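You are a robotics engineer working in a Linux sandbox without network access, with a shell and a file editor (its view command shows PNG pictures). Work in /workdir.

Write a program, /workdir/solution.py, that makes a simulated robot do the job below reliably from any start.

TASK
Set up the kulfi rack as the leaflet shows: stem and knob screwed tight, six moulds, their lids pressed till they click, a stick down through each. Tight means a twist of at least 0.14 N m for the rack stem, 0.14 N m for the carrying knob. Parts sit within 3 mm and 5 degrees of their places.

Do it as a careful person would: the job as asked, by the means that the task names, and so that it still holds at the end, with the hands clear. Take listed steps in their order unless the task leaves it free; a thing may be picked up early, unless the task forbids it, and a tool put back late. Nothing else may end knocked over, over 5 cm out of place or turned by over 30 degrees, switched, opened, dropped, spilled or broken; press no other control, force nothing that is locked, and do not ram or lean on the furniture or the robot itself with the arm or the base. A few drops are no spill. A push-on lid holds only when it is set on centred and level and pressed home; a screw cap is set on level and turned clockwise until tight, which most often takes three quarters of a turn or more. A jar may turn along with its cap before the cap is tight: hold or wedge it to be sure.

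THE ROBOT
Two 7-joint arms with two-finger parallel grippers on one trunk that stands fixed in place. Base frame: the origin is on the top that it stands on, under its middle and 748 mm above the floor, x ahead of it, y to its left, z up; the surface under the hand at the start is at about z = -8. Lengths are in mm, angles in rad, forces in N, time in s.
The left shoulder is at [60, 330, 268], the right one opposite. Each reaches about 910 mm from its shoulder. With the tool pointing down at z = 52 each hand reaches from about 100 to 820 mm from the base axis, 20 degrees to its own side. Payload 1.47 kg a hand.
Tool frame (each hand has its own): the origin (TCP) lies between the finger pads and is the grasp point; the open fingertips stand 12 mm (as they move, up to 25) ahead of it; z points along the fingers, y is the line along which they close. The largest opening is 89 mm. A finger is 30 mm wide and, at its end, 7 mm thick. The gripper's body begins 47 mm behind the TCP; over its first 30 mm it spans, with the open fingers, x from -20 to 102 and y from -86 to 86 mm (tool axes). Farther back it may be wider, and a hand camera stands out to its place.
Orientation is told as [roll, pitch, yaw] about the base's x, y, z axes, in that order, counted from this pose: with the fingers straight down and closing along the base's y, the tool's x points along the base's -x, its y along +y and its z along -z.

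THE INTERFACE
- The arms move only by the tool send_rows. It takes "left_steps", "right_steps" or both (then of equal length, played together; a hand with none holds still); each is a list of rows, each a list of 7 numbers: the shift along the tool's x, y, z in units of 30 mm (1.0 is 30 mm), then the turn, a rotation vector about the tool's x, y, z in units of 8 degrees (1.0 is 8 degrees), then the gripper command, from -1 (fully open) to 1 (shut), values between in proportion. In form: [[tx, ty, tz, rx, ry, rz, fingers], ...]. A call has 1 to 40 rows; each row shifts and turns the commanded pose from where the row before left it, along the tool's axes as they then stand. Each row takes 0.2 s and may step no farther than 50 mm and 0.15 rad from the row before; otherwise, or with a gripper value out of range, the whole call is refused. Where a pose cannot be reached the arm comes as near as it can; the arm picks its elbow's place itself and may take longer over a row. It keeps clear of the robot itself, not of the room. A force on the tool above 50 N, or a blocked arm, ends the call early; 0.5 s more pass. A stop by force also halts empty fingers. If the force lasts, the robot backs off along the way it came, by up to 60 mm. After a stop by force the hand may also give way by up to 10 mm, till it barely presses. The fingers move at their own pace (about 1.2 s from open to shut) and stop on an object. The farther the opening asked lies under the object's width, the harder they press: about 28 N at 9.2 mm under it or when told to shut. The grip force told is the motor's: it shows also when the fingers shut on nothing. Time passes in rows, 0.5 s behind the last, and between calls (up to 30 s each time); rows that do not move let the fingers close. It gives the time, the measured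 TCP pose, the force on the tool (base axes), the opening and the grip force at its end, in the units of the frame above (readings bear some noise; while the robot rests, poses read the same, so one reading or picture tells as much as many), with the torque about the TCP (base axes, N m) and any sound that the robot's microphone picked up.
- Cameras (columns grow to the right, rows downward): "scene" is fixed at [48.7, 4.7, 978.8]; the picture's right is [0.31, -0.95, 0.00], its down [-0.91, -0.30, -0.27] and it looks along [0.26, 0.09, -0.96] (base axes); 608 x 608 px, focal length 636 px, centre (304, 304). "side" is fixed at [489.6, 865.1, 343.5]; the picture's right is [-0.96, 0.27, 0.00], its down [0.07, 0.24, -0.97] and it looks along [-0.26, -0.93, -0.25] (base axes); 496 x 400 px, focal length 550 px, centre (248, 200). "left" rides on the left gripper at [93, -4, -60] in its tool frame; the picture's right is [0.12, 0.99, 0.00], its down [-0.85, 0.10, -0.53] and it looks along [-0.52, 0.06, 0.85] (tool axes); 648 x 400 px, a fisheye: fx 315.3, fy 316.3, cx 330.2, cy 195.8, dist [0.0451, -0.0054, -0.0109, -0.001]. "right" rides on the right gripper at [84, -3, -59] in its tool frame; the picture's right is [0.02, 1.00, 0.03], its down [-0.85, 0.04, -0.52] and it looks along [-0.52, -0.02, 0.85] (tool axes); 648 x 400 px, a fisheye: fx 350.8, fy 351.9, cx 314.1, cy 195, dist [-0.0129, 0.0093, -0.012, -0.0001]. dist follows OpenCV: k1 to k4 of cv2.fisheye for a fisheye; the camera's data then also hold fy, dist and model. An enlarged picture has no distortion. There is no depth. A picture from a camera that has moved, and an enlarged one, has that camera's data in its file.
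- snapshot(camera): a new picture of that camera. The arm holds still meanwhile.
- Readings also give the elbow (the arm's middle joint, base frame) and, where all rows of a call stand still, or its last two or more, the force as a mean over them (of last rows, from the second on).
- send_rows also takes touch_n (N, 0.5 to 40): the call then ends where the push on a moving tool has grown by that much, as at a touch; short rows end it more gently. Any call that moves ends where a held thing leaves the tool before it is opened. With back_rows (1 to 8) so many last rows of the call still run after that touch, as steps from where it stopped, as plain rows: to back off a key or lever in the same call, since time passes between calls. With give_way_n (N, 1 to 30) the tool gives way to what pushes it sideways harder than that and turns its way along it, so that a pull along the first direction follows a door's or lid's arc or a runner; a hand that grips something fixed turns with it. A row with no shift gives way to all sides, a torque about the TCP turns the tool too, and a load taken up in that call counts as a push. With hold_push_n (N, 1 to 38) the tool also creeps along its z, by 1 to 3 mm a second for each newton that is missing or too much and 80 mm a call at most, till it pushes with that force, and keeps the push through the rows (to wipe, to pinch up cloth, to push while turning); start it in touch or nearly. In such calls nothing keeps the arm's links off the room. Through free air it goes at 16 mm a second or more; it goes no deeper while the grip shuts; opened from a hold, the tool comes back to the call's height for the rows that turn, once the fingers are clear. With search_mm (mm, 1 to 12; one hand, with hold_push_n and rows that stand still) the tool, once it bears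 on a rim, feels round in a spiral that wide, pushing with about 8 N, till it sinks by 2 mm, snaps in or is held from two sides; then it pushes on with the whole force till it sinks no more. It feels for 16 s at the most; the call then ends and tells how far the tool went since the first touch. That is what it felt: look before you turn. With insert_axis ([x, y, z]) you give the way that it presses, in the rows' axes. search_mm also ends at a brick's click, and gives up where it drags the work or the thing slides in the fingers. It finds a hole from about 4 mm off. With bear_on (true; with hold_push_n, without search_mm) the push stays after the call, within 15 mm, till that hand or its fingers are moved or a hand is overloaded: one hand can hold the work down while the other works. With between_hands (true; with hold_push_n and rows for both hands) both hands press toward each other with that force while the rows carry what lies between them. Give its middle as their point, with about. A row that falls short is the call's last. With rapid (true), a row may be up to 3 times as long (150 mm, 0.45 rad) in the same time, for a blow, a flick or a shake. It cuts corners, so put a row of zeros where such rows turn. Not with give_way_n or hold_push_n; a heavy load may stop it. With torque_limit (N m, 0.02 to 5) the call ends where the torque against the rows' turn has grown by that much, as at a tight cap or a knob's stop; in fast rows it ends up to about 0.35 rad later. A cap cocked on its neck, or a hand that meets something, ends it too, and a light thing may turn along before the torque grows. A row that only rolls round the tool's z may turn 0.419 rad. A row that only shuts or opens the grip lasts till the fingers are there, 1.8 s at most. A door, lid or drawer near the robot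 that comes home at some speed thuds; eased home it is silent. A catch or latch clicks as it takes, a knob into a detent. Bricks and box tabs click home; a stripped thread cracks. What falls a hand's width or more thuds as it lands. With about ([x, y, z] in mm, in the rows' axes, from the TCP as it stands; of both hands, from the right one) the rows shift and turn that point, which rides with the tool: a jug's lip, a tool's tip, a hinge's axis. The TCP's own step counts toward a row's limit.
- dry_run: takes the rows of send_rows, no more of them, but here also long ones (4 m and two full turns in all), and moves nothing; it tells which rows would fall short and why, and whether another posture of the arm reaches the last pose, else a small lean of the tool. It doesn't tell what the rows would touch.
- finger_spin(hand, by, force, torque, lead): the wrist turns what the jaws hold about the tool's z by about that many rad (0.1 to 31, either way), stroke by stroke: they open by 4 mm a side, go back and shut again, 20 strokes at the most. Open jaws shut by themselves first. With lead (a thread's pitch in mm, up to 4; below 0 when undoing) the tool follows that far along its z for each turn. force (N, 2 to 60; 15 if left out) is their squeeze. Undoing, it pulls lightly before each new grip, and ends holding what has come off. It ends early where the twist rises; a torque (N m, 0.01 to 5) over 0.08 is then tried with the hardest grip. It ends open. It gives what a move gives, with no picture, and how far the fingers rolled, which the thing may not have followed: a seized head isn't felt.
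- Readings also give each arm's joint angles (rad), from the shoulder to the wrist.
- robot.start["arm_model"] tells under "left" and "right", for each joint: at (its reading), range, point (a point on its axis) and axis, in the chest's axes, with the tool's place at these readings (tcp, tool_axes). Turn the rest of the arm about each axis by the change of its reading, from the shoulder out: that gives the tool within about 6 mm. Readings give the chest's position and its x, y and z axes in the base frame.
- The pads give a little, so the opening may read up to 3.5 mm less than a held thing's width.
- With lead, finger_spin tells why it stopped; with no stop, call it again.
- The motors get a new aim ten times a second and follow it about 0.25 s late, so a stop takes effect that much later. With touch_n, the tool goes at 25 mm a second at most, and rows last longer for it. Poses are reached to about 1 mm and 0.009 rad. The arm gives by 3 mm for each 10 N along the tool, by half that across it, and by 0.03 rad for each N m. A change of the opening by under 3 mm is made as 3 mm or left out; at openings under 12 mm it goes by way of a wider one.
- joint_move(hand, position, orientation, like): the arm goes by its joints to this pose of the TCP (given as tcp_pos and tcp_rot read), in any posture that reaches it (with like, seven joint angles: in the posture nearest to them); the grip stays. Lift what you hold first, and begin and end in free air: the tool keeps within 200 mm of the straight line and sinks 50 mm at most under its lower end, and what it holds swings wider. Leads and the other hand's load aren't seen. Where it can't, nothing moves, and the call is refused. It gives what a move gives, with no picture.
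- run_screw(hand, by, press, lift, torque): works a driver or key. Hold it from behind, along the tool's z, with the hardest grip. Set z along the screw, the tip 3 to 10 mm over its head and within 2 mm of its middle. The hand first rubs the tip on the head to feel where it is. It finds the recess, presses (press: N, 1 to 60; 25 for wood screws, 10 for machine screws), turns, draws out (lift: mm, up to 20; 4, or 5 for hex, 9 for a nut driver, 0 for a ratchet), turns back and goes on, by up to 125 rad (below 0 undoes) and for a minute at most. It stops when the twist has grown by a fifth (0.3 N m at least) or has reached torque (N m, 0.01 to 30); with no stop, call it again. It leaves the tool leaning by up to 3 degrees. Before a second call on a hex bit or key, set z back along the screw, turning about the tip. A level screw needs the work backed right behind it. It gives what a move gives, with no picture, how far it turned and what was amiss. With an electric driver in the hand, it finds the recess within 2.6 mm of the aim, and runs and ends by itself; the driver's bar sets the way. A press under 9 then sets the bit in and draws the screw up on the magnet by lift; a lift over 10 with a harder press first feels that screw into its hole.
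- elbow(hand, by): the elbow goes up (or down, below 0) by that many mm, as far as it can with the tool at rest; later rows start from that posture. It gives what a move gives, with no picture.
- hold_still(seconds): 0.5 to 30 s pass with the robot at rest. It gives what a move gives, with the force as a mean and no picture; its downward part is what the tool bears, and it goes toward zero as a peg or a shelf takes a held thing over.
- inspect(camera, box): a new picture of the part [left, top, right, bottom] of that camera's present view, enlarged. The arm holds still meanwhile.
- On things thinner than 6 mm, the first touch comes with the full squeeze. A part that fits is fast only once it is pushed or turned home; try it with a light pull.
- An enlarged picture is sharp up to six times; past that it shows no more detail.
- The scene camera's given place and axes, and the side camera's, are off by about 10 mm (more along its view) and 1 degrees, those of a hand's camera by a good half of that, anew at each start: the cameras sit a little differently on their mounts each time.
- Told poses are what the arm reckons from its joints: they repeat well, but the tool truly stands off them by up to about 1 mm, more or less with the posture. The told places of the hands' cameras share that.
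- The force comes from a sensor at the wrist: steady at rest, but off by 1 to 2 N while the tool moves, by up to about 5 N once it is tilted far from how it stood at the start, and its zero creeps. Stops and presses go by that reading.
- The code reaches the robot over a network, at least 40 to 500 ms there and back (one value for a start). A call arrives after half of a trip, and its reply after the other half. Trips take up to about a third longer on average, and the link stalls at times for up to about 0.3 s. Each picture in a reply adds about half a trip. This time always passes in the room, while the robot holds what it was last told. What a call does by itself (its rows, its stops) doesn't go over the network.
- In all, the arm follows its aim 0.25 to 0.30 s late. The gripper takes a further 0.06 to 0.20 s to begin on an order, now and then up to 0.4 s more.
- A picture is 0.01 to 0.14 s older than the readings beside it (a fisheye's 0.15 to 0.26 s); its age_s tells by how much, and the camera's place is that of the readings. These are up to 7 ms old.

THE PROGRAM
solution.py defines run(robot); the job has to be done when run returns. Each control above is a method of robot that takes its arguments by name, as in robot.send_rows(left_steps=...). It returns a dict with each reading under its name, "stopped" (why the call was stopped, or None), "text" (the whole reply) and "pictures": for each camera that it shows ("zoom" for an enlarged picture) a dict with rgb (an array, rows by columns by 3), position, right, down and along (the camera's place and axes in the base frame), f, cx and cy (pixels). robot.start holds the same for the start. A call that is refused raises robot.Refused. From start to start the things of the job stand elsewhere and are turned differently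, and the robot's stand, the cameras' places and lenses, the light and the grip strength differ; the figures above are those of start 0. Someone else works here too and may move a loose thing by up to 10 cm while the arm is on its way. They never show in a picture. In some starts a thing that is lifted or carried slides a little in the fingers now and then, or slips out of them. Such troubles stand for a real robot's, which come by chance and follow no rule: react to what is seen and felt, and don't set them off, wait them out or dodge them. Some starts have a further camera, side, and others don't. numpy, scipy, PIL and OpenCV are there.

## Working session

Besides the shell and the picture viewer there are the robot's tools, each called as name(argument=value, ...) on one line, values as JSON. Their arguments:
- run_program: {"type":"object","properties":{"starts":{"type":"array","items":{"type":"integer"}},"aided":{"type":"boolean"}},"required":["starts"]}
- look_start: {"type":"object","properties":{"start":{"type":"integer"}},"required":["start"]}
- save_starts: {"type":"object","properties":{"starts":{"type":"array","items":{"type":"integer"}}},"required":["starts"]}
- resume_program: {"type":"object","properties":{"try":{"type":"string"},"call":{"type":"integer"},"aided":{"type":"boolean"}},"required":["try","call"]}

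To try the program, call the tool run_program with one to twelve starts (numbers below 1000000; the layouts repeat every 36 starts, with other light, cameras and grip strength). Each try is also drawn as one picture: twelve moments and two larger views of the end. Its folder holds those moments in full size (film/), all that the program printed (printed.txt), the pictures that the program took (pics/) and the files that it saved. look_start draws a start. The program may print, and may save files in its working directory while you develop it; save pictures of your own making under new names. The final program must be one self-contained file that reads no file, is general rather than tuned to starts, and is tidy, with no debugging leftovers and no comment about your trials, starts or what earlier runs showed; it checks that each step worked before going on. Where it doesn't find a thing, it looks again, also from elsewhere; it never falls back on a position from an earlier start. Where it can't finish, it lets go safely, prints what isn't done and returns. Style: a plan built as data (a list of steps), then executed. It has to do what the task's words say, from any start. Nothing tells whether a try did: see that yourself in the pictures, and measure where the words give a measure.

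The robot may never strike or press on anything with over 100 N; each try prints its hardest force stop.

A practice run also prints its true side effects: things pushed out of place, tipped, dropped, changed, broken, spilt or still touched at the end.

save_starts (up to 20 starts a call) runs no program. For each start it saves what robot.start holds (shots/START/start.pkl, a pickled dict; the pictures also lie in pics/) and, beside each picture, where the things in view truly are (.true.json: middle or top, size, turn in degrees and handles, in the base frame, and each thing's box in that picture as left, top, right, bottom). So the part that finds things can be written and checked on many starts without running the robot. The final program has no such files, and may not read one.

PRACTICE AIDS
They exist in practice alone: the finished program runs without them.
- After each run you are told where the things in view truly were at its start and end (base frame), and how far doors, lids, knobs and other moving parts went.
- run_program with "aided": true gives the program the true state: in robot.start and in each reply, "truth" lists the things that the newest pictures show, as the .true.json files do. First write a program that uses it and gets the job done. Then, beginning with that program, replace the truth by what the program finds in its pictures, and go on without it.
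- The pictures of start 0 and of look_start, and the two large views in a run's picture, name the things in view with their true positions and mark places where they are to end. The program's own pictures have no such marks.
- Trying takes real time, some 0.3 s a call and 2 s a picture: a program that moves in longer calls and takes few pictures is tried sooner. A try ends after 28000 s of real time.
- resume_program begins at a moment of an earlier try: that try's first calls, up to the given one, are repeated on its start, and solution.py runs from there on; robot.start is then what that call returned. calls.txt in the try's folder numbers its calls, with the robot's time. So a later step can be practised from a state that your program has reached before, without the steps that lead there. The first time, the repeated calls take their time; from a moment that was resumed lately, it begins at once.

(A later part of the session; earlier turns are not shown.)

```bash
cd /workdir; cat src/d_arm.py src/e_hand.py
```

```text
# ---------------------------------------------------------------- arms

FULL_OPENING, FINGER_WIDTH = 89.0, 30.0
ELBOW_RANGE = 0.72, 3.0     # an arm that is stretched or folded farther swings its elbow by itself
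# Balls that cover an arm with its joints at zero: link, then x, y (inward), z from the shoulder, and radius.
ARM_BALLS = np.array([
    (1, 0, 0, -95, 52), (1, 0, 65, -50, 48), (1, 0, 75, 0, 52), (2, 0, 0, 0, 52), (2, 0, 0, 70, 52),
    (2, 0, 0, 140, 54), (3, 0, 0, 190, 52), (3, 25, -60, 240, 52), (3, 52, -80, 293, 56), (4, 52, 0, 293, 52),
    (4, -25, 0, 380, 52), (4, -25, 0, 450, 50), (5, -25, 0, 495, 46), (5, -25, -55, 535, 36),
    (5, -25, -80, 580, 36), (5, -25, -70, 635, 50), (6, -25, 0, 635, 48), (6, -101, 0, 630, 46),
    (6, -101, 0, 690, 42), (6, -101, 0, 740, 40)], float)


def fingertip(opening):
    """How far the fingertips stand ahead of the TCP; the fingers swing on parallel links."""
    return np.sqrt(55.0 ** 2 - (opening / 2 - 9) ** 2) - 30


def kept_above(pose, opening, floor):
    """A tool pose moved till the fingertips stay above a height: across the pads as far as they allow, then up."""
    lack = max(0, floor - pose[2, 3] - pose[2, 2] * fingertip(opening) + abs(pose[2, 0]) * FINGER_WIDTH / 2)
    across = np.clip(lack / pose[2, 0], -11, 11) if abs(pose[2, 0]) > 0.3 else 0.0
    return shift(EZ * (lack - across * pose[2, 0])) @ pose @ shift(EX * across)


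def hand_balls(opening, camera):
    """Balls (x, y, z, radius) in the tool frame that cover the gripper and its camera."""
    half, tip = opening / 2, fingertip(opening)
    finger = [(x, half + 3.5, tip - back, 4) for x in (-12, -6, 0, 6, 12) for back in (3.5, 10, 17, 24, 32)]
    finger += [(x, half + 10, tip - back, 5) for x in (-4, 4) for back in (14, 22, 30)]
    finger += [(x, half + out, tip - back, radius) for x in (-6, 6)
               for out, back, radius in ((7, 38, 9), (14, 49, 11), (27, 61, 11))]
    finger += [(0, 0.6 * half + 45, tip - 70 - 0.2 * half, 16), (0, 0.3 * half + 42, -74 - 0.4 * half, 14),
               (0, 28, -72, 28), (0, 24, -100, 32), (0, 16, -130, 36), (-13, 38, -58, 14), (13, 38, -58, 14)]
    finger += [(-50, 7, z, 12) for z in (-88, -99, -110)]
    body = [(0, 0, -70, 28), (0, 0, -100, 34), (0, 0, -135, 38), (*(camera + (7, 0, -12)), 21)]
    body += [(*(share * (camera + (0, 0, -25)) + (1 - share) * np.array([35, 0, -120])), 10)
             for share in (0.2, 0.45, 0.7)]
    return np.vstack([finger, np.array(finger) * (1, -1, 1, 1), body])


class Arm:
    """Kinematics of one arm; all methods take many postures at once."""

    def __init__(self, start, hand):
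        model = start["arm_model"][hand]
        chest = frame(np.array(start["chest axes"]).T, start["chest position"])
        self.side = 1 if hand == "right" else -1
        self.told_at = np.array(model["at"])
        self.low, self.high = np.array(model["range"]).T
        self.low[3], self.high[3] = ELBOW_RANGE
        self.points = carry(chest, model["point"])
        self.axes = unit(np.array(model["axis"]) @ chest[:3, :3].T)
        self.shoulder = self.points[0]
        self.told_tool = chest @ frame(np.array(model["tool_axes"]).T, model["tcp"])
        self.twists = np.zeros((7, 4, 4))
        for twist, axis, point in zip(self.twists, self.axes, self.points):
            twist[:3, :3], twist[:3, 3] = np.cross(np.eye(3), axis), np.cross(point, axis)
        self.ball_links, self.ball_radii = ARM_BALLS[:, 0].astype(int), ARM_BALLS[:, 4]
        upright = np.c_[self.shoulder + ARM_BALLS[:, 1:4] * (1, self.side, 1), np.ones(len(ARM_BALLS))]
        self.ball_places = inverse(self.links(np.zeros(7))[self.ball_links - 1]) @ upright[..., None]

    def links(self, q):
        angle = (q - self.told_at)[..., None, None]
        links = np.eye(4) + np.sin(angle) * self.twists + (1 - np.cos(angle)) * (self.twists @ self.twists)
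        for k in range(1, 7):
            links[..., k, :, :] = links[..., k - 1, :, :] @ links[..., k, :, :]
        return links

    def tool(self, q):
        return self.links(q)[..., 6, :, :] @ self.told_tool

    def balls(self, q):
        return (self.links(q)[..., self.ball_links - 1, :, :] @ self.ball_places)[..., :3, 0]

    def leeway(self, q):
        """The least angle that is left to any joint; an arm that reaches high up won't lean far back."""
        lean = np.where(self.tool(q)[..., 2, 3] > 380, q[..., 1] + 0.8, np.inf)
        return np.minimum(lean, np.minimum(q - self.low, self.high - q).min(-1))

    def solve(self, goals, q, rounds):
        """Least-motion inverse kinematics from postures q; gives the postures and which of them arrived."""
        q = np.array(q, float)
        for _ in range(rounds):
            links = self.links(q)
            tool = links[:, 6] @ self.told_tool
            error = np.c_[(goals[:, :3, 3] - tool[:, :3, 3]) / 400,
                          0.5 * np.cross(tool[:, :3, :3], goals[:, :3, :3], axis=1).sum(2)]
            axes = (links[..., :3, :3] @ self.axes[..., None])[..., 0]
            points = (links[..., :3, :3] @ self.points[..., None])[..., 0] + links[..., :3, 3]
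            slopes = np.concatenate([np.cross(axes, tool[:, None, :3, 3] - points) / 400, axes], 2)
            damping = (1e-5 + 0.05 * norm(error) ** 2)[:, None, None] * np.eye(6)
            step = (slopes @ np.linalg.solve(slopes.transpose(0, 2, 1) @ slopes + damping, error[..., None]))[..., 0]
            q += step / np.maximum(1, np.abs(step).max(1, keepdims=True) / 0.5)
        offset = inverse(goals) @ self.tool(q)
        return q, (norm(offset[:, :3, 3]) < 1) & (np.trace(offset, axis1=1, axis2=2) > 3.999)

    def postures(self, goals, styles):
        """For each goal pose and each (elbow swing, forearm roll) style, a posture and whether it arrives."""
        goals = np.repeat(goals, len(styles), 0)
        swing, roll = np.tile(styles, (len(goals) // len(styles), 1)).T
        wrist = goals[:, :3, 3] - 250 * goals[:, :3, 2] - self.shoulder
        q = np.zeros((len(goals), 7))
        q[:, 0] = self.side * np.arctan2(wrist[:, 1], wrist[:, 0]) - swing
        q[:, 1] = np.interp(norm(wrist[:, :2]), (100, 400, 700), (-0.9, -0.3, 0.9))
        q[:, 2], q[:, 4], q[:, 5] = swing, roll, 1.1 * np.cos(roll)
        q[:, 3] = np.interp(norm(wrist), (150, 700), (2.8, 1.0))
        spin = inverse(self.tool(q)) @ goals
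        q[:, 6] = self.side * np.arctan2(spin[:, 1, 0] - spin[:, 0, 1], spin[:, 0, 0] + spin[:, 1, 1])
        q, arrived = self.solve(goals, q, 14)
        return np.where(np.arange(7) == 3, q, wrap(q)), arrived


def between(begin, end, shares):
    """Poses along the straight way from one pose to another."""
    poses = np.tile(begin, (len(shares), 1, 1))
    poses[:, :3, :3] @= Rotation.from_rotvec(np.outer(shares, rotvec(inverse(begin) @ end))).as_matrix()
    poses[:, :3, 3] += np.outer(shares, end[:3, 3] - begin[:3, 3])
    return poses


def gap_to_solids(centres, radii, solids, enough=60.0):
    """The least gap between each set of balls and the solids, up to enough."""
    gaps = np.full(centres.shape[:-2], enough)
    middles = centres.mean(-2)
    spans = (norm(centres - middles[..., None, :]) + radii).max(-1)
    for solid in solids:
        near = solid.distance(middles) - spans < gaps
        if near.any():
            gaps[near] = np.minimum(gaps[near], (solid.distance(centres[near]) - radii).min(-1))
    return gaps


def gap_to_balls(centres, radii, others, other_radii):
    squares = ((centres ** 2).sum(-1)[..., None] + (others ** 2).sum(-1)[..., None, :]
               - 2 * centres @ np.swapaxes(others, -1, -2))
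    return (np.sqrt(np.maximum(squares, 0)) - radii[:, None] - other_radii).min((-1, -2))


# ---------------------------------------------------------------- hands

ROW_SHIFT, ROW_TURN = 30.0, np.radians(8)


class Trouble(Exception):
    """Something didn't go as planned."""


class NoWay(Trouble):
    """A move can't be made."""


class Link:
    """The robot's controls and its newest readings."""

    def __init__(self, robot):
        self.robot, self.readings = robot, robot.start
        self.clicks = 0     # how many have been heard so far

    def call(self, control, **arguments):
        plain = {name: np.asarray(value).tolist() for name, value in arguments.items()}
        try:
            reply = getattr(self.robot, control)(**plain)
        except self.robot.Refused as refusal:
            raise NoWay(f"{control} was refused: {refusal}") from None
        if "left_tcp_pos" in reply:
            self.readings = reply
        self.clicks += any(text.startswith("heard") and ("snap" in text or "click" in text)
                           for text in reply["text"].splitlines())
        return reply

    def snapshot(self, camera):
        return self.call("snapshot", camera=camera)["pictures"][camera]

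    def enlarge(self, camera, size, pixels):
        """An enlarged picture of the square round some pixels."""
        middle = np.clip((pixels.min(0) + pixels.max(0)) / 2, 0, size)
        half = max(np.ptp(pixels, axis=0).max() / 2, size.max() / 12)
        corners = np.clip([middle - half, middle + half], 0, size)
        return self.call("inspect", camera=camera, box=corners.ravel().astype(int))["pictures"]["zoom"]


class Hand:
    """An arm with its gripper and camera."""

    def __init__(self, link, name):
        self.link, self.name, self.arm = link, name, Arm(link.readings, name)
        self.wide = View(link.readings["pictures"][name])
        self.mount = inverse(self.pose) @ self.wide.told
        self.correction = np.eye(4)
        self.opening = self.width
        self.parked = self.joints
        self.held = None    # a Part whose pose is in the tool's frame
        self.balked = []    # postures in which the arm fell short

    def reading(self, key):
        return np.array(self.link.readings[f"{self.name}_{key}"], float)

    @property
    def pose(self):
        axes = Rotation.from_euler("xyz", self.reading("tcp_rot")).as_matrix() @ TOOL_ZERO
        return frame(axes, self.reading("tcp_pos"))

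    @property
    def joints(self):
        return self.reading("joint angles")

    @property
    def width(self):
        return float(np.clip(self.reading("width"), 0, FULL_OPENING))

    @property
    def twist(self):
        """The torque against a clockwise turn of the tool."""
        return -float(self.reading("ft_torque") @ self.pose[:3, 2])

    @property
    def load(self):
        """The held part in the base frame."""
        return self.held.moved(self.pose)

    @property
    def camera(self):
        return self.mount @ self.correction

    @property
    def eye(self):
        return carry(self.pose, self.camera[:3, 3])

    def spans(self, part):
        """Whether the shut fingers stand as far apart as a part is wide."""
        return 0.75 * part.width - 2 < self.width < part.width + 3

    def balls(self, *openings):
        return np.unique(np.vstack([hand_balls(opening, self.mount[:3, 3]) for opening in openings]), axis=0)

    def palm(self):
        """The balls of the gripper's body and camera."""
        balls = self.balls(FULL_OPENING)
        return balls[balls[:, 3] > 20]

    def fingers(self):
        """The fingers as solids, for telling what they hide."""
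        half, tip = self.width / 2, fingertip(self.width)
        return [box(self.pose @ turn(EZ * side), (-15, half, tip - back), (15, half + out, tip - front))
                for side in (0, np.pi) for out, back, front in ((8, 40, 0), (14, 40, 10), (38, 90, 40))]

    def send(self, steps, **options):
        """Play steps of (shift in mm, rotation vector in rad) in the tool's axes."""
        rows = np.c_[np.array(steps) / np.repeat([ROW_SHIFT, ROW_TURN], 3),
                     np.full(len(steps), 1 - 2 * self.opening / FULL_OPENING)]
        return self.link.call("send_rows", **{f"{self.name}_steps": rows}, **options)

    def steps_to(self, goal, stride):
        offset = inverse(self.pose) @ goal
        count = int(np.clip(np.ceil(max(norm(offset[:3, 3]) / stride, norm(rotvec(offset)) / 0.12)), 1, 40))
        poses = between(self.pose, goal, np.linspace(0, 1, count + 1))
        steps = inverse(poses[:-1]) @ poses[1:]
        return np.c_[steps[:, :3, 3], rotvec(steps)]

    def short_of(self, goal):
        return float(norm(goal[:3, 3] - self.pose[:3, 3]))

    def move(self, goal, tolerance=3.0, stride=40.0):
        """Go straight through free air."""
        for _ in range(3):
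            stopped = self.send(self.steps_to(goal, stride))["stopped"]
            if stopped:
                raise Trouble(stopped)
            if self.short_of(goal) < tolerance:
                return
        if self.short_of(goal) > tolerance + 2:
            self.balked.append(self.joints)
            raise NoWay("the arm fell short")

    def feel(self, goal, force, stride=4.0):
        """Go straight and slowly, till the goal or a touch of that force; tells whether it was stopped."""
        return bool(self.send(self.steps_to(goal, stride), touch_n=force)["stopped"])

    def swing(self, pose, joints):
        """Go by the joints."""
        angles = roll_pitch_yaw(pose[:3, :3] @ TOOL_ZERO)
        reply = self.link.call("joint_move", hand=self.name, position=pose[:3, 3], orientation=angles, like=joints)
        if reply["stopped"]:
            raise Trouble(reply["stopped"])

    def grip(self, opening):
        opening = min(opening, FULL_OPENING)
        if abs(opening - self.opening) > 1:
            self.opening = opening
            self.send(np.zeros((1, 6)))

    def settle(self):
        self.link.call("hold_still", seconds=0.5)

    def look(self, points=None, border=0.0):
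        """A picture from the resting hand, enlarged round the points if any are given."""
        if points is None:
            return View(self.link.snapshot(self.name), self.correction, self.fingers())
        local = carry(inverse(self.pose @ self.camera), points)
        pixels = self.wide.lens(np.vstack([local - (border, border, 0), local + (border, border, 0)]))
        return View(self.link.enlarge(self.name, self.wide.size, pixels), self.correction, self.fingers())
```

```bash
cd /workdir; cat src/f_world.py
```

```text
# ---------------------------------------------------------------- the room

SHOULDERS = (shift((60, 330, 0)), shift((60, -330, 0)))
ROBOT_BODY = [*(post(np.eye(4), *piece) for piece in ((57, -20, 55), (45, 55, 85), (22, 85, 130), (44, 130, 1400))),
              box(np.eye(4), (-95, -28, 78), (72, 28, 115)), box(np.eye(4), (-400, -100, -20), (-30, 100, 1400)),
              *(post(foot, radius, 0, top) for foot in SHOULDERS for radius, top in ((66, 11), (52, 150)))]


class World:
    """What is known of the table. The mat's pose is the middle of its top, with x away from the robot."""

    def __init__(self):
        self.mat = self.mat_half = None
        self.leaflet_span = -310, 310
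        self.rack = None
        self.loose = []
        self.surveyed = False

    @property
    def scale(self):
        return self.rack.scale

    @property
    def leaflet(self):
        """The frame of the leaflet, which leans back behind the mat; z runs up the sheet."""
        return self.mat @ shift((195, 0, -MAT_THICKNESS)) @ turn(EY * np.radians(29.5))

    def inside_mat(self, points):
        """How far points lie within the mat's edge; below zero off the mat."""
        return (self.mat_half - np.abs(carry(inverse(self.mat), points)[..., :2])).min(-1)

    def ground(self, points):
        return self.mat[2, 3] - MAT_THICKNESS * (self.inside_mat(points) < 0)

    def floor(self):
        """The mat, the table and the plates that the arms stand on."""
        return [box(self.mat, (*-self.mat_half, -50), (*self.mat_half, 0)),
                box(self.mat, (-2000, -2000, -500), (2000, 2000, -MAT_THICKNESS)),
                *(box(foot, (-81, -81, -20), (81, 81, 0)) for foot in SHOULDERS)]

    def fixtures(self):
        """The robot's body, the two walls, the things on the next table, and the leaflet."""
        right, left = self.leaflet_span
        return ROBOT_BODY + [box(self.mat, (-2000, -1200, -500), (2000, -580, 2000)),
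                             box(self.mat, (400, -2000, -500), (1000, 2000, 2000)),
                             box(self.mat, (-2000, 640, -500), (2000, 2000, 200)),
                             box(self.leaflet, (-10, right, -80), (200, left, 350))]

    def things(self, *without):
        return [solid for thing in filter(None, [self.rack, *self.loose]) if thing not in without
                for solid in thing.solids()]

    def obstacles(self):
        """The kit as solids; till it has been surveyed, all the space in which it may stand."""
        if self.surveyed:
            return self.things()
        return [box(self.mat, (x, -2000, -50), (2000, 2000, top)) for x, top in ((-2000, 95), (50, 150))]

    def parts(self, kind):
        return [part for part in self.loose if part.kind == kind]

    def free_spots(self, part, reserved=()):
        """A few roomy places on the mat to which a part may be moved."""
        grid = carry(self.mat, [(x, y, 0) for x in range(-200, 201, 20) for y in range(-400, 401, 20)])
        grid = grid[self.inside_mat(grid) > 25 + part.shape.height / 2]
        solids = *self.fixtures(), *self.things(part), *reserved
        room = np.min([solid.distance(grid + 12 * EZ) for solid in solids], 0)
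        spots = []
        for k in np.argsort(0.05 * np.abs(grid[:, 1]) - np.minimum(room, 110)):
            if room[k] > max(45, 20 + part.shape.height / 2) and all(norm(grid[k] - spot) > 80 for spot in spots):
                spots.append(grid[k])
        return spots[:4]

    def footing(self, offsets=np.zeros(3)):
        """How far all of the rack's seats stand within the mat's edge, if it is shifted by some offsets."""
        seats = np.array([self.rack.member("mould", seat).pose[:3, 3] for seat in range(len(SEATS))])
        return self.inside_mat(offsets[..., None, :] + seats).min(-1)

    def room_for_rack(self):
        """A near place where the rack stands firmly on the mat, and the loose parts that are in its way."""
        centre, radius = self.rack.pose[:3, 3], PLATE_RADIUS * self.scale
        offsets = np.array([(x, y, 0) for x in range(-201, 202, 6) for y in range(-201, 202, 6)], float)
        movable = [part for part in self.loose if part.kind in ("mould", "lid")]
        fixed = self.fixtures() + self.things(self.rack, *movable)
        room = np.min([solid.distance(centre + offsets + 20 * EZ) for solid in fixed], 0)
        met = np.zeros((len(movable), len(offsets)), bool)
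        for row, part in zip(met, movable):
            points = (part.hull() - centre) * (1, 1, 0)
            nearest = np.clip(points @ offsets.T / norm(offsets) ** 2, 0, 1)[..., None] * offsets
            row[:] = norm(points[:, None] - nearest).min(0) < min(radius + 8, norm(points).min() - 0.5)
        k = np.argmin(norm(offsets) + 70 * met.sum(0) + 3 * np.maximum(radius + 60 - room, 0)
                      + 1e4 * (self.footing(offsets) < 3))
        return np.append((centre + offsets[k])[:2], self.mat[2, 3]), list(itertools.compress(movable, met[:, k]))

    def tops(self, place):
        """The heights at which something may lie on the rack or a block near a place."""
        carriers = [self.rack, *(part for part in self.loose if isinstance(part.shape, Block)),
                    *(self.rack.member(kind, seat) for kind, seat in self.rack.fitted if kind in ("mould", "lid"))]
        return {4 * round(thing.top[2] / 4) for thing in carriers
                if thing.solids()[0].distance(np.append(place[:2], thing.pose[2, 3] + 5)) < 35}

    def outlines(self, eye):
        """Points along the edges of all that is known."""
        under = self.mat @ shift(-EZ * MAT_THICKNESS)
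        rim, _ = Block(tuple(self.mat_half), MAT_THICKNESS, "", ()).outline(carry(inverse(under), eye))
        return np.vstack([carry(under, rim), *(edge_points(thing, eye) for thing in (self.rack, *self.loose))])

    def filled(self, *without, fallen=False):
        """The solids that no other part can be in; one that has fallen may be among the rack's rings."""
        return self.fixtures() + self.things(*without)[fallen:]

    def has_room(self, part, fallen=False):
        """Whether a part can be where it seems to be; one that has fallen may have pushed others a little aside."""
        core = 0.7 * part.hull() + 0.3 * part.middle if isinstance(part.shape, Shape) else part.middle
        solids = self.filled(*self.standing_at(part.contents()), fallen=fallen)
        return np.any([solid.distance(core) < 0 for solid in solids], 0).mean() <= 0.3 * fallen

    def handiness(self, part):
        """How well a part's top can be got at: with room round it, high up, and toward the robot."""
        return min(60, *(solid.distance(part.top) for solid in self.filled())) + part.top @ (-0.1, 0, 0.5)

    def add(self, part):
        """Note a part; at first, a block is taken to be full till a look shows otherwise."""
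        contents = [] if self.surveyed else part.contents()
        self.loose = [other for other in self.loose if other not in self.standing_at(contents)] + [part, *contents]

    def standing_at(self, places):
        """The loose parts that stand where some others would."""
        return [part for part in self.loose if any(norm((part.pose - place.pose)[:3, 3]) < 8 and part.kind == place.kind
                                                   for place in places)]


# ---------------------------------------------------------------- getting about

STYLES = np.array([(0, 0), (0.7, 0), (-0.7, 0), (1.4, 0), (-1.4, 0)])
SPINS = np.array([turn(EZ * angle) for angle in np.linspace(0, 2 * np.pi, 36, endpoint=False)])
LIFTS = np.arange(0, 281, 35)
# Postures to wait in; they turn the shoulder's bulge to the back, out of the other hand's way.
PARKING = np.array(list(itertools.product([1.8], (-0.5, -0.25, 0.25), np.linspace(-2.8, -1, 19), (1.6, 1.9, 2.2),
                                          [0], [1.4], (-2.4, -0.8, 0.8, 2.4))))
TRAVEL_GAP = 20.0
JOINT_WEIGHTS = np.array([20, 20, 14, 14, 12, 12, 5])


@dataclass
class Station:
    """A tool pose that a hand can reach in a straight line from a hover, and its posture at the hover."""
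    hand: Hand
    pose: np.ndarray
    rise: np.ndarray
    joints: np.ndarray
    merit: float
    part: Part = None       # what is taken or left there
    opening: float = None   # how far the fingers have room to open

    @property
    def hover(self):
        return shift(self.rise) @ self.pose

    def withdraw(self):
        """Back the hand straight out, as far as the hover."""
        way, here = unit(self.rise), self.hand.pose
        self.hand.move(shift(way * (way @ (self.hover - here)[:3, 3])) @ here, stride=20)


def best(stations):
    return max(filter(None, stations), key=lambda station: station.merit, default=None)


class Pilot:
    """Chooses postures and ways that keep clear of everything. One hand works while the other is parked."""

    def __init__(self, hands, world):
        self.hands, self.world = hands, world
        self.working = None
        self.shunned = []
        self.dice = np.random.default_rng(0)

    def other(self, hand):
        return self.hands[hand is self.hands[0]]

    def loaded_balls(self, hand):
        """The hand's balls as it is now, with what it holds."""
        if hand.held is None:
            return hand.balls(hand.width)
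        hull = hand.held.hull()
        return np.vstack([hand.balls(hand.width), np.c_[hull, np.ones(len(hull))]])

    def arm_gaps(self, hand, q, balls):
        """For each posture, the least gap beyond a margin: of the arm to the room, and of the robot to itself."""
        world, arm, other = self.world, hand.arm, self.other(hand)
        own, radii, links = arm.balls(q), arm.ball_radii, arm.ball_links
        room = gap_to_solids(own[:, 4:], radii[4:], world.floor() + world.fixtures() + world.obstacles())
        moving, sizes = np.hstack([own, placed(arm.tool(q), balls)]), np.r_[radii, balls[:, 3]]
        outer = np.r_[links >= 6, np.ones(len(balls), bool)]
        itself = gap_to_balls(moving[:, outer], sizes[outer], own[:, links <= 2], radii[links <= 2])
        far = other.balls(FULL_OPENING)
        far_centres = np.vstack([other.arm.balls(other.parked), placed(other.arm.tool(other.parked), far)])
        across = gap_to_balls(moving, sizes, far_centres, np.r_[radii, far[:, 3]])
        return np.minimum.reduce([room - 8, itself - 18, across - 24])

    def gaps(self, hand, q):
        world, balls = self.world, self.loaded_balls(hand)
        solids = world.floor() + world.fixtures() + world.obstacles()
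        return np.minimum(self.arm_gaps(hand, q, balls),
                          gap_to_solids(placed(hand.arm.tool(q), balls), balls[:, 3], solids))

    def station(self, hand, poses, rise, balls, things, bonus=0.0, least_gap=1.0):
        """The best of some tool poses for a hand, each to be reached from a hover that lies off it by rise."""
        world, arm = self.world, hand.arm
        way = np.linspace(0, 1, int(norm(rise) / 15) + 2)[:, None, None, None] * rise
        centres = placed(poses, balls)
        gaps = gap_to_solids(centres + way, balls[:, 3], world.fixtures() + things, least_gap + 8).min(0)
        fits = (gaps > least_gap) & (gap_to_solids(centres, balls[:, 3], world.floor()) > 0)
        choices = np.flatnonzero(fits & (norm(poses[:, :3, 3] - arm.shoulder) < 900))
        if not len(choices):
            return None
        low, arrived = arm.postures(poses[choices], STYLES)
        good = arrived & (arm.leeway(low) > 0.08)
        low, choices = low[good], np.repeat(choices, len(STYLES))[good]
        if not len(choices):
            return None
        high, arrived = arm.solve(shift(rise) @ poses[choices], low, 6)
        bulky = balls[balls[:, 3] > 10]
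        room = np.minimum(self.arm_gaps(hand, low, bulky), self.arm_gaps(hand, high, bulky))
        leeway = np.minimum(arm.leeway(low), arm.leeway(high))
        sway = np.abs(high - low).max(1)
        merit = ((gaps + bonus)[choices] + 0.15 * room + 8 * np.minimum(leeway, 0.4) - 10 * np.maximum(sway - 0.45, 0)
                 - norm((high - hand.joints) * (2, 1, 1, 1, 1, 1, 0.6)) - 3 * (hand is not self.working)
                 - 0.7 * np.abs(high[:, 2]) - 6 * np.maximum(np.abs(high[:, 0]) - 1.7, 0))
        for posture in self.shunned + hand.balked:
            merit -= 10 * np.exp(-(norm((high - posture) * (1, 1, 1, 1, 1, 1, 0.6)) / 0.6) ** 2)
        good = arrived & (room > 5) & (leeway > 0.08) & (sway < 0.9)
        return next((Station(hand, poses[choices[k]], rise, high[k], merit[k]) for k in np.argsort(-merit)
                     if good[k] and self.arm_gaps(hand, np.array([low[k], high[k]]), balls).min() > 0), None)

    def passable(self, hand, begin, end):
        """Whether the way by the joints is clear; near its ends it may be as close as they are."""
        q = np.linspace(begin, end, int(norm((end - begin) * JOINT_WEIGHTS)) + 6)
        poses = hand.arm.tool(q)
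        places, tilts = poses[:, :3, 3], np.arccos(-0.999 * poses[:, 2, 2])
        if (norm(places - np.linspace(places[0], places[-1], len(q))).max() > 170
                or places[:, 2].min() < min(places[0, 2], places[-1, 2]) - 35
                or hand.held and tilts.max() > max(tilts[0], tilts[-1]) + 0.2):
            return False
        gaps = self.gaps(hand, q)
        near_ends = [gaps[k] - 1.5 + 0.1 * norm(places - places[k]) for k in (0, -1)]
        return bool(np.all(gaps > np.minimum(TRAVEL_GAP, np.minimum(*near_ends))))

    def ladder(self, hand, q):
        """The postures straight above one, as far up as the way is free and the arm doesn't sway."""
        rungs = [q]
        for lift in LIFTS[1:]:
            found, arrived = hand.arm.solve((shift(EZ * lift) @ hand.arm.tool(q))[None], rungs[-1:], 4)
            if (not arrived[0] or hand.arm.leeway(found[0]) < min(0.06, hand.arm.leeway(q) - 0.01)
                    or np.abs(found[0] - rungs[-1]).max() > 0.17):
                break
            rungs.append(found[0])
        gaps = self.gaps(hand, np.array(rungs))
        return rungs[:np.cumprod(gaps > min(gaps[0] - 1, 2)).sum()]

    def route(self, hand, *ladders):
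        """A way from one ladder's foot to another's: how far up, the postures to go through, and how far down."""
        trees = [[(lift, [q]) for lift, q in zip(LIFTS, ladder)] for ladder in ladders]
        pairs = sorted(itertools.product(*trees), key=lambda pair: sum(lift + 100 * bool(lift) for lift, _ in pair))
        for (up, out), (down, back) in pairs:
            if self.passable(hand, out[0], back[0]):
                return up, out + back, down
        for spread in np.linspace(0.2, 0.8, 600):
            begin, end = (tree[self.dice.integers(len(tree))][1][-1] for tree in trees)
            q = begin + self.dice.random() * (end - begin) + spread * self.dice.normal(size=7)
            if hand.arm.leeway(q) < 0.1 or self.gaps(hand, q[None])[0] < TRAVEL_GAP:
                continue
            grown = []
            for tree in trees:
                lift, path = min(tree, key=lambda branch: norm((branch[1][-1] - q) * JOINT_WEIGHTS))
                if self.passable(hand, path[-1], q):
                    tree.append((lift, path + [q]))
                    grown.append(tree[-1])
            if len(grown) == 2:
                (up, out), (down, back) = grown
                return up, out + back[-2::-1], down
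        raise NoWay("no clear way was found")

    def swing(self, hand, pose, joints, splits=2):
        """Go by the joints; a move that is refused as a whole is tried in halves."""
        try:
            hand.swing(pose, joints)
        except NoWay:
            if not splits:
                raise
            halfway = (hand.joints + joints) / 2
            self.swing(hand, hand.arm.tool(halfway), halfway, splits - 1)
            self.swing(hand, pose, joints, splits - 1)

    def travel(self, hand, pose, joints):
        ladder = self.ladder(hand, joints)
        up, route, down = self.route(hand, self.ladder(hand, hand.joints), ladder)
        try:
            if up:
                hand.move(shift(EZ * up) @ hand.pose)
        except NoWay:
            _, route, down = self.route(hand, [hand.joints], ladder)
        for stop in route[1:-1]:
            self.swing(hand, hand.arm.tool(stop), stop)
        self.swing(hand, shift(EZ * down) @ pose, route[-1])
        if down:
            hand.move(pose)

    def park(self):
        hand = self.working
        if hand is not None:
            self.travel(hand, hand.arm.tool(hand.parked), hand.parked)
        self.working = None

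    def go(self, choose):
        """Take a hand to the hover of the station that choose gives, after parking the other hand."""
        self.shunned = []
        for _ in range(5):
            station = choose()
            if station is None:
                return None
            if station.hand is not self.working:
                self.park()
            self.working = station.hand
            try:
                self.travel(station.hand, station.hover, station.joints)
                return station
            except NoWay:
                self.shunned.append(station.joints)
        return None

    def choose_parking(self, hand):
        """Move a hand off to its own end of the mat, where it will wait from now on."""
        aside = -hand.arm.side * carry(inverse(self.world.mat), hand.arm.tool(PARKING)[:, :3, 3])[:, 1]
        merit = (np.minimum(aside, 520) + 20 * np.minimum(self.gaps(hand, PARKING), 30)
                 - 8 * norm(PARKING - hand.joints) - 150 * PARKING[:, 1])
        self.travel(hand, hand.arm.tool(PARKING[merit.argmax()]), PARKING[merit.argmax()])
        hand.parked = hand.joints

    def lookout(self, hand, target, distance, slants, bearing=None):
        """A station from which a hand's camera faces a target, if it can at the first slant and from that bearing."""
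        camera = frame(np.array([EY, EX, -EZ]).T * (-1, -1, 1), EZ * distance)
        poses = np.concatenate([shift(target) @ SPINS @ turn(EY * slant) @ camera for slant in slants])
        wish = np.zeros(len(SPINS)) if bearing is None else 12 * SPINS[:, :3, 0] @ heading(bearing)
        bonus = np.concatenate([wish - 4 * k for k in range(len(slants))])
        balls = self.loaded_balls(hand) if hand.held else hand.balls(hand.width, FULL_OPENING)
        return self.station(hand, poses @ inverse(hand.camera), 0 * EZ, balls, self.world.obstacles(), bonus, 12)
```

```bash
cd /workdir; cat src/g_find.py
```

```text
# ---------------------------------------------------------------- finding things in pictures

SCAN_SPAN = 130


def find_mat(view):
    """The green mat's pose and half sizes."""
    flat = view.from_above(np.array([350.0, 0, 0]), 700)
    greenness = np.log(flat.smooth + 2) @ (-0.7, 1, -0.3)
    mask = (greenness > 0.6 * np.median(np.append(greenness[greenness > 0.12], 0.3))).astype(np.uint8)
    pixels = np.argwhere(cv2.morphologyEx(mask, cv2.MORPH_OPEN, np.ones((11, 11)))[::2, ::2])[:, ::-1] * 2
    if len(pixels) < 10000:
        raise Trouble("the mat wasn't found")
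    middle, size, angle = cv2.minAreaRect(flat.at_height(pixels, 0)[:, :2].astype(np.float32))
    angle = (angle + 90 * (size[0] > size[1]) + 90) % 180 - 90
    return shift((*middle, 0)) @ turn(EZ * np.radians(angle)), np.sort(size) / 2


def slide_all(view, edges, outline, poses, reach, pace=1):
    """The slide scores of a model in each of some poses, for shifts in paces of some pixels."""
    traces = (trace(view, inverse(view.pose) @ pose, *outline(carry(inverse(pose), view.eye))) for pose in poses)
    edges = edges[::pace, ::pace].copy()
    return np.array([slide_scores(edges, pixels / pace, normals, reach // pace) for pixels, normals in traces])


def candidates(view, outline, rests, centre, span, tile, least):
    """Where a model may rest within span of a centre: (score, pose) pairs, the best first.

    rests are the model's sized poses over the base frame's origin, all of about one height.
    """
    height = np.median(carry(rests[0], outline(carry(inverse(rests[0]), EZ * 500))[0])[:, 2])
    flat = view.from_above(np.array([*centre[:2], height]), span + 100)
    edges = edge_field(flat.smooth, 1.0)
    count = int(np.ceil(2 * span / tile))
    reach = int(span / count) + 1
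    found = []
    for offset in itertools.product(np.linspace(-span, span, 2 * count + 1)[1::2], repeat=2):
        if not view.shows(view.project([*(centre[:2] + offset), height]), -reach):
            continue
        poses = shift((*(centre[:2] + offset), 0)) @ np.array(rests)
        scores = slide_all(flat, edges, outline, poses, reach)
        top = scores.max(0)
        for row, column in np.argwhere((top > least) & (top == cv2.dilate(top, np.ones((21, 21))))):
            found.append((top[row, column],
                          shift((column - reach, reach - row, 0)) @ poses[scores[:, row, column].argmax()]))
    return sorted(found, key=lambda pair: -pair[0])


def unsized(pose):
    """A sized pose split into a plain one and its scale."""
    scale = float(norm(pose[:3, 0]))
    return sized(pose, 1 / scale), scale


def hidden(points, eye, solids):
    """Which points have a solid between them and the eye."""
    probes = points + np.linspace(0.01, 0.8, 32)[:, None, None] * (eye - points)
    middles = probes.mean(1)
    spans = norm(probes - middles[:, None]).max(1)
    covered = np.zeros(len(points), bool)
    for solid in solids:
        covered |= (solid.distance(probes[solid.distance(middles) < spans]) < 0).any(0)
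    return covered


def in_sight(view, thing, solids=()):
    """The outline of a part or of the rack, without the stretches that the fingers or some solids hide."""
    pose = sized(thing.pose, thing.scale)

    def seen(eye):
        points, tangents = thing.outline(eye)
        free = ~hidden(carry(pose, points), view.eye, [*view.fingers, *solids])
        return points[free], tangents[free]

    return seen


def edge_points(thing, eye):
    pose = sized(thing.pose, thing.scale)
    return carry(pose, thing.outline(carry(inverse(pose), eye))[0])


def is_plain(view, part, solids, least=0.6):
    """Whether a picture would show enough of a part, and has the part's colour there."""
    points = edge_points(part, view.eye)
    pixels = view.project(points)
    free = view.shows(pixels) & ~hidden(points, view.eye, [*view.fingers, *solids])
    if free.mean() < least:
        return False
    inner = 0.65 * pixels[free] + 0.35 * pixels[free].mean(0)
    red, green, blue = np.log(view.sample(inner[None])[0] + 2).T
    hue, (low, high) = np.median([(red + blue) / 2 - green, red - blue], axis=1), part.shape.colour
    return bool(np.all((hue > low) & (hue < high)))


def match(view, thing, pivot, spread, slide, solids, start=0.0):
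    """The motion about a frame that lays a part or the rack on a picture's edges, and its support."""
    pose = sized(thing.pose, thing.scale)
    sight = view, in_sight(view, thing, solids), lambda x: inverse(view.pose) @ about(pivot, x) @ pose
    x, shares = fit_edges([sight], spread, slide, start=start)
    return about(pivot, x), shares[0]


def sightings(view, world, kind, centre):
    """Standing parts of a kind that a picture seems to show round a place, the likeliest first."""
    shape, solids, found = SHAPES[kind], world.fixtures() + world.things(), []
    ground = sized(frame(world.mat[:3, :3], EZ * (world.mat[2, 3] - 2)), world.scale)
    tile = 2 * SCAN_SPAN if isinstance(shape, Block) else 45
    for _, pose in candidates(view, shape.outline, ground @ shape.stands(), centre, SCAN_SPAN, tile, 0.2):
        part = Part(kind, *unsized(pose))
        ray = part.top - view.eye
        part = part.moved(shift(ray / ray[2] * (world.ground(part.middle) - ground[2, 3])))
        if len(found) < 20 and world.has_room(part) and is_plain(view, part, solids):
            motion, share = match(view, part, shift(part.middle), (6, 6, 3, 0.02, 0.02, 0.2), 0, solids)
            found.append((share, part.moved(motion)))
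    return [part for score, part in sorted(found, key=lambda pair: -pair[0]) if score > 0.28]


def refine(views, part, pivot, spread, solids, count, grains=(1.0, 0.6, 0.4, 0.4)):
    """A random search, in ever finer steps, for the nudge about a pivot that lays a part best on some pictures.

    Shadows and highlights shift from picture to picture, but a part's outline stays. Gives a score and the nudge.
    """
    pose, dice, best = sized(part.pose, part.scale), np.random.default_rng(0), np.zeros((1, 6))
    outlines = [in_sight(view, part, solids)(carry(inverse(pose), view.eye)) for view in views]
    total = sum(len(edge_points(part, view.eye)) + len(points) for view, (points, _) in zip(views, outlines)) / 2
    for k, grain in enumerate(grains):
        x = np.vstack([best, np.resize(best, (count, 6)) + 0.45 ** k * dice.normal(size=(count, 6))])
        motions, scores = about(pivot, x * spread), -0.002 * norm(x) ** 2
        for view, (points, tangents) in zip(views, outlines):
            if len(points):
                pixels, normals = trace(view, inverse(view.pose) @ motions @ pose, points, tangents)
                edges = view.edges(grain * view.focal[0] / norm(view.eye - part.middle))
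                scores += np.sum(view.sample(pixels, edges) * doubled(normals), (1, 2)) / total
        best = x[np.argsort(-scores)[:12]]
    return scores.max(), best[0] * spread


def pooled(views, world, kind, rests, place, reach=36):
    """Of some ways to lie within reach of a place, the one that the nearest pictures show best, after its score."""
    shape, solids = SHAPES[kind], world.filled(fallen=True)
    poses = sized(shift(place), world.scale) @ rests
    middle = placed(poses, EZ[None] * shape.height / 2).mean((0, 1))
    views = (view for view in sorted(views, key=lambda view: norm(view.eye - middle))
             if view.shows(view.project(middle), 40) and not hidden(middle[None], view.eye, view.fingers)[0])
    views = list(itertools.islice(views, 5))
    if len(views) < 3:
        return 0.0, None
    scores = sum(slide_all(flat, flat.edges(1.0), shape.outline, poses, reach, 2)
                 for flat in (view.from_above(middle, reach + 100) for view in views[:4]))
    k, row, column = np.unravel_index(scores.argmax(), scores.shape)
    part = Part(kind, *unsized(shift((2 * column - reach, reach - 2 * row, 0)) @ poses[k]))
    pivot, lean = frame(part.pose[:3, :3], part.middle), 4 / max(shape.height, 2 * shape.radius)
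    score, x = refine(views, part, pivot, (2, 2, 2 + shape.height / 20, lean, lean, 0), solids, 400)
    part = part.moved(about(pivot, x))
    return score * (sum(is_plain(view, part, solids, 0.5) for view in views) > 1), part


def fallen(views, world, kind, places, leaning):
    """Scored guesses at parts of a kind that lie round some places, or else lean or lie on things there."""
    lattice = carry(world.mat, [(x, y, 0) for x in range(-420, 400, 66) for y in range(-594, 600, 66)])
    lattice[:, 2] = world.ground(lattice)
    shape, found = SHAPES[kind], []
    for tile in lattice[norm(lattice[:, None] - places).min(1) < 1.4 * SCAN_SPAN]:
        if not leaning or min(solid.distance(tile + 10 * EZ) for solid in world.filled()) < 30 + shape.height / 4:
            found.append(pooled(views, world, kind, shape.falls(leaning), tile))
        for top in world.tops(tile) if leaning else ():
            found.append(pooled(views, world, kind, shape.falls(False), np.append(tile[:2], top)))
    return sorted(found, key=lambda pair: -pair[0])


def measure(view, part, solids):
    """The support for a resting part in an enlarged picture, and the part as it shows there."""
    if isinstance(part.shape, Block):
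        pivot, spread = part.top, (3, 3, 2, 0.002, 0.002, 0.02)
    elif part.tilt > 0.5:
        pivot, spread = part.middle, (2, 2, 1.5, 0.02, 0.02, 0.05)
    elif part.kind == "stick":
        pivot, spread = part.on_axis(10), (1, 1, 0.3, 0.04, 0.04, 0.01)
    else:
        lean = 0.15 if part.shape.height < 50 else 0.03
        pivot, spread = part.top, (3, 3, 4, lean, lean, 0.01)
    return measure_about(view, part, shift(pivot), spread, solids)


def measure_about(view, part, pivot, spread, solids):
    motion, share = match(view, part, pivot, spread, 2 * spread[0], solids)
    if share < 0.75:
        _, x = refine([view], part, pivot, spread, solids, 1500)
        second = match(view, part, pivot, spread, 0, solids, x)
        motion, share = max((motion, share + 0.02), second, key=lambda fit: fit[1])
    return share, part.moved(motion)


def measure_held(view, part, tool):
    """The same for a part between the fingers, where it can only slide and turn in the plane of the pads."""
    pivot = frame(tool[:3, :3], part.on_axis(part.hold.height))
    return measure_about(view, part, pivot, (2, 0.7, 3, 0.01, 0.06 if part.kind == "stick" else 0.2, 0.01), ())


def measure_rack(view, rack, solids):
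    """The same for the rack, which may have slid a little and turned since it was last seen."""
    per_mm = view.focal[0] / norm(view.eye - rack.top)
    edges = edge_field(view.smooth, max(1.0, 0.5 * per_mm))

    def score(guess):
        local = inverse(view.pose) @ sized(guess.pose, guess.scale)
        pixels, normals = trace(view, local, *guess.outline(inverse(local)[:3, 3]))
        seen = view.shows(pixels)
        return slide_scores(edges, pixels[seen], normals[seen], int(8 * per_mm)).max() if seen.any() else 0.0

    rack = max((rack.moved(about(rack.pose, (0, 0, 0, 0, 0, yaw))) for yaw in np.arange(-20, 21) * 0.025), key=score)
    motion, share = match(view, rack, shift(rack.top), (5, 5, 1, 0.01, 0.01, 0.03), 8, solids)
    return share, rack.moved(motion)


def find_rack(view, centre, span, known=None):
    """The rack as one picture shows it, or None; it is looked for as it was last known, or else empty."""
    if known is None:
        known = Rack(np.eye(4), 1.0)
        rests = [sized(turn(EZ * np.radians(angle)), scale)
                 for angle in range(0, 60, 3) for scale in np.linspace(0.92, 1.08, 5)]
    else:
        level = shift(EZ * known.pose[2, 3]) @ turn(EZ * rotvec(known.pose)[2])
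        rests = [sized(level @ turn(EZ * np.radians(angle)), known.scale) for angle in range(-30, 30, 3)]
    found = candidates(view, known.outline, rests, centre, span, 2 * span, 0.2)
    return Rack(*unsized(found[0][1]), known.fitted) if found else None


def fit_mount(rack, views):
    """Fit the rack together with the error in a camera's mount; gives the least support, the rack and that error.

    Each view may also be off a little by itself, as the arm's readings are.
    """
    correction = np.eye(4)
    spread = [10, 10, 10, 0.05, 0.05, 0.05, 0.03] + [4, 4, 7, 0.01, 0.01, 0.01] + [0.4] * 3 * len(views)

    def local(x, k):
        camera = views[k].told @ correction @ nudge(x[7:]) @ shift(x[13 + 3 * k:][:3])
        return inverse(camera) @ sized(rack.pose @ nudge(x), rack.scale * (1 + x[6]))

    for slide, zooms in ((22, np.linspace(0.86, 1.14, 21)), (5, np.linspace(0.96, 1.04, 7)), (2, (1,))):
        x, shares = fit_edges([(view, in_sight(view, rack), partial(local, k=k)) for k, view in enumerate(views)],
                              spread, slide, zooms)
        rack, correction = Rack(rack.pose @ nudge(x), rack.scale * (1 + x[6])), correction @ nudge(x[7:])
    print(np.round(shares, 2), rack.pose[:3, 3], rotvec(rack.pose) * 57.3, round(rack.scale, 4), correction[:3, 3], rotvec(correction) * 57.3)  # DEV
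    return min(shares), rack, correction


def fit_mat(world, views):
    """The mat's pose and half sizes as its edges show in pictures from the hands."""
    slab, solids = Block(tuple(world.mat_half), MAT_THICKNESS, "", ()), world.fixtures() + world.things()
    under = world.mat @ shift(-EZ * MAT_THICKNESS)

    def outline(eye, view):
        points, tangents = (column[::3] for column in slab.outline(eye))
        free = ~hidden(carry(under, points), view.eye, view.fingers + solids)
        return points[free], tangents[free]

    def local(x, view):
        return inverse(view.pose) @ under @ nudge((*x[:2], 0, 0, 0, x[2])) @ np.diag([*(1 + x[3:]), 1, 1])

    x, _ = fit_edges([(view, partial(outline, view=view), partial(local, view=view)) for view in views],
                     (20, 20, 0.03, 0.05, 0.05), reaches=(25, 16, 10, 6, 3, 2))
    return world.mat @ nudge((*x[:2], 0, 0, 0, x[2])), world.mat_half * (1 + x[3:])


def fit_leaflet(world, views):
    """How far the leaflet reaches to both sides, by the pink lids that are drawn all along its lower row."""
    across = np.arange(-320, 321, 2.0)
    points = carry(world.leaflet, across[:, None] * EY + np.arange(50, 110, 4.0)[:, None, None] * EZ)
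    votes = np.zeros(points.shape[:2])
    for view in views:
        pixels = view.project(points)
        red, green, _ = np.moveaxis(view.sample(pixels) + 2, 2, 0)
        votes += view.shows(pixels) * np.where(red > 1.55 * green, 1, -0.6)
    pink = across[(votes > 0).sum(0) > 1]
    return (pink.min() - 25, pink.max() + 35) if len(pink) and 330 < np.ptp(pink) < 450 else world.leaflet_span
```

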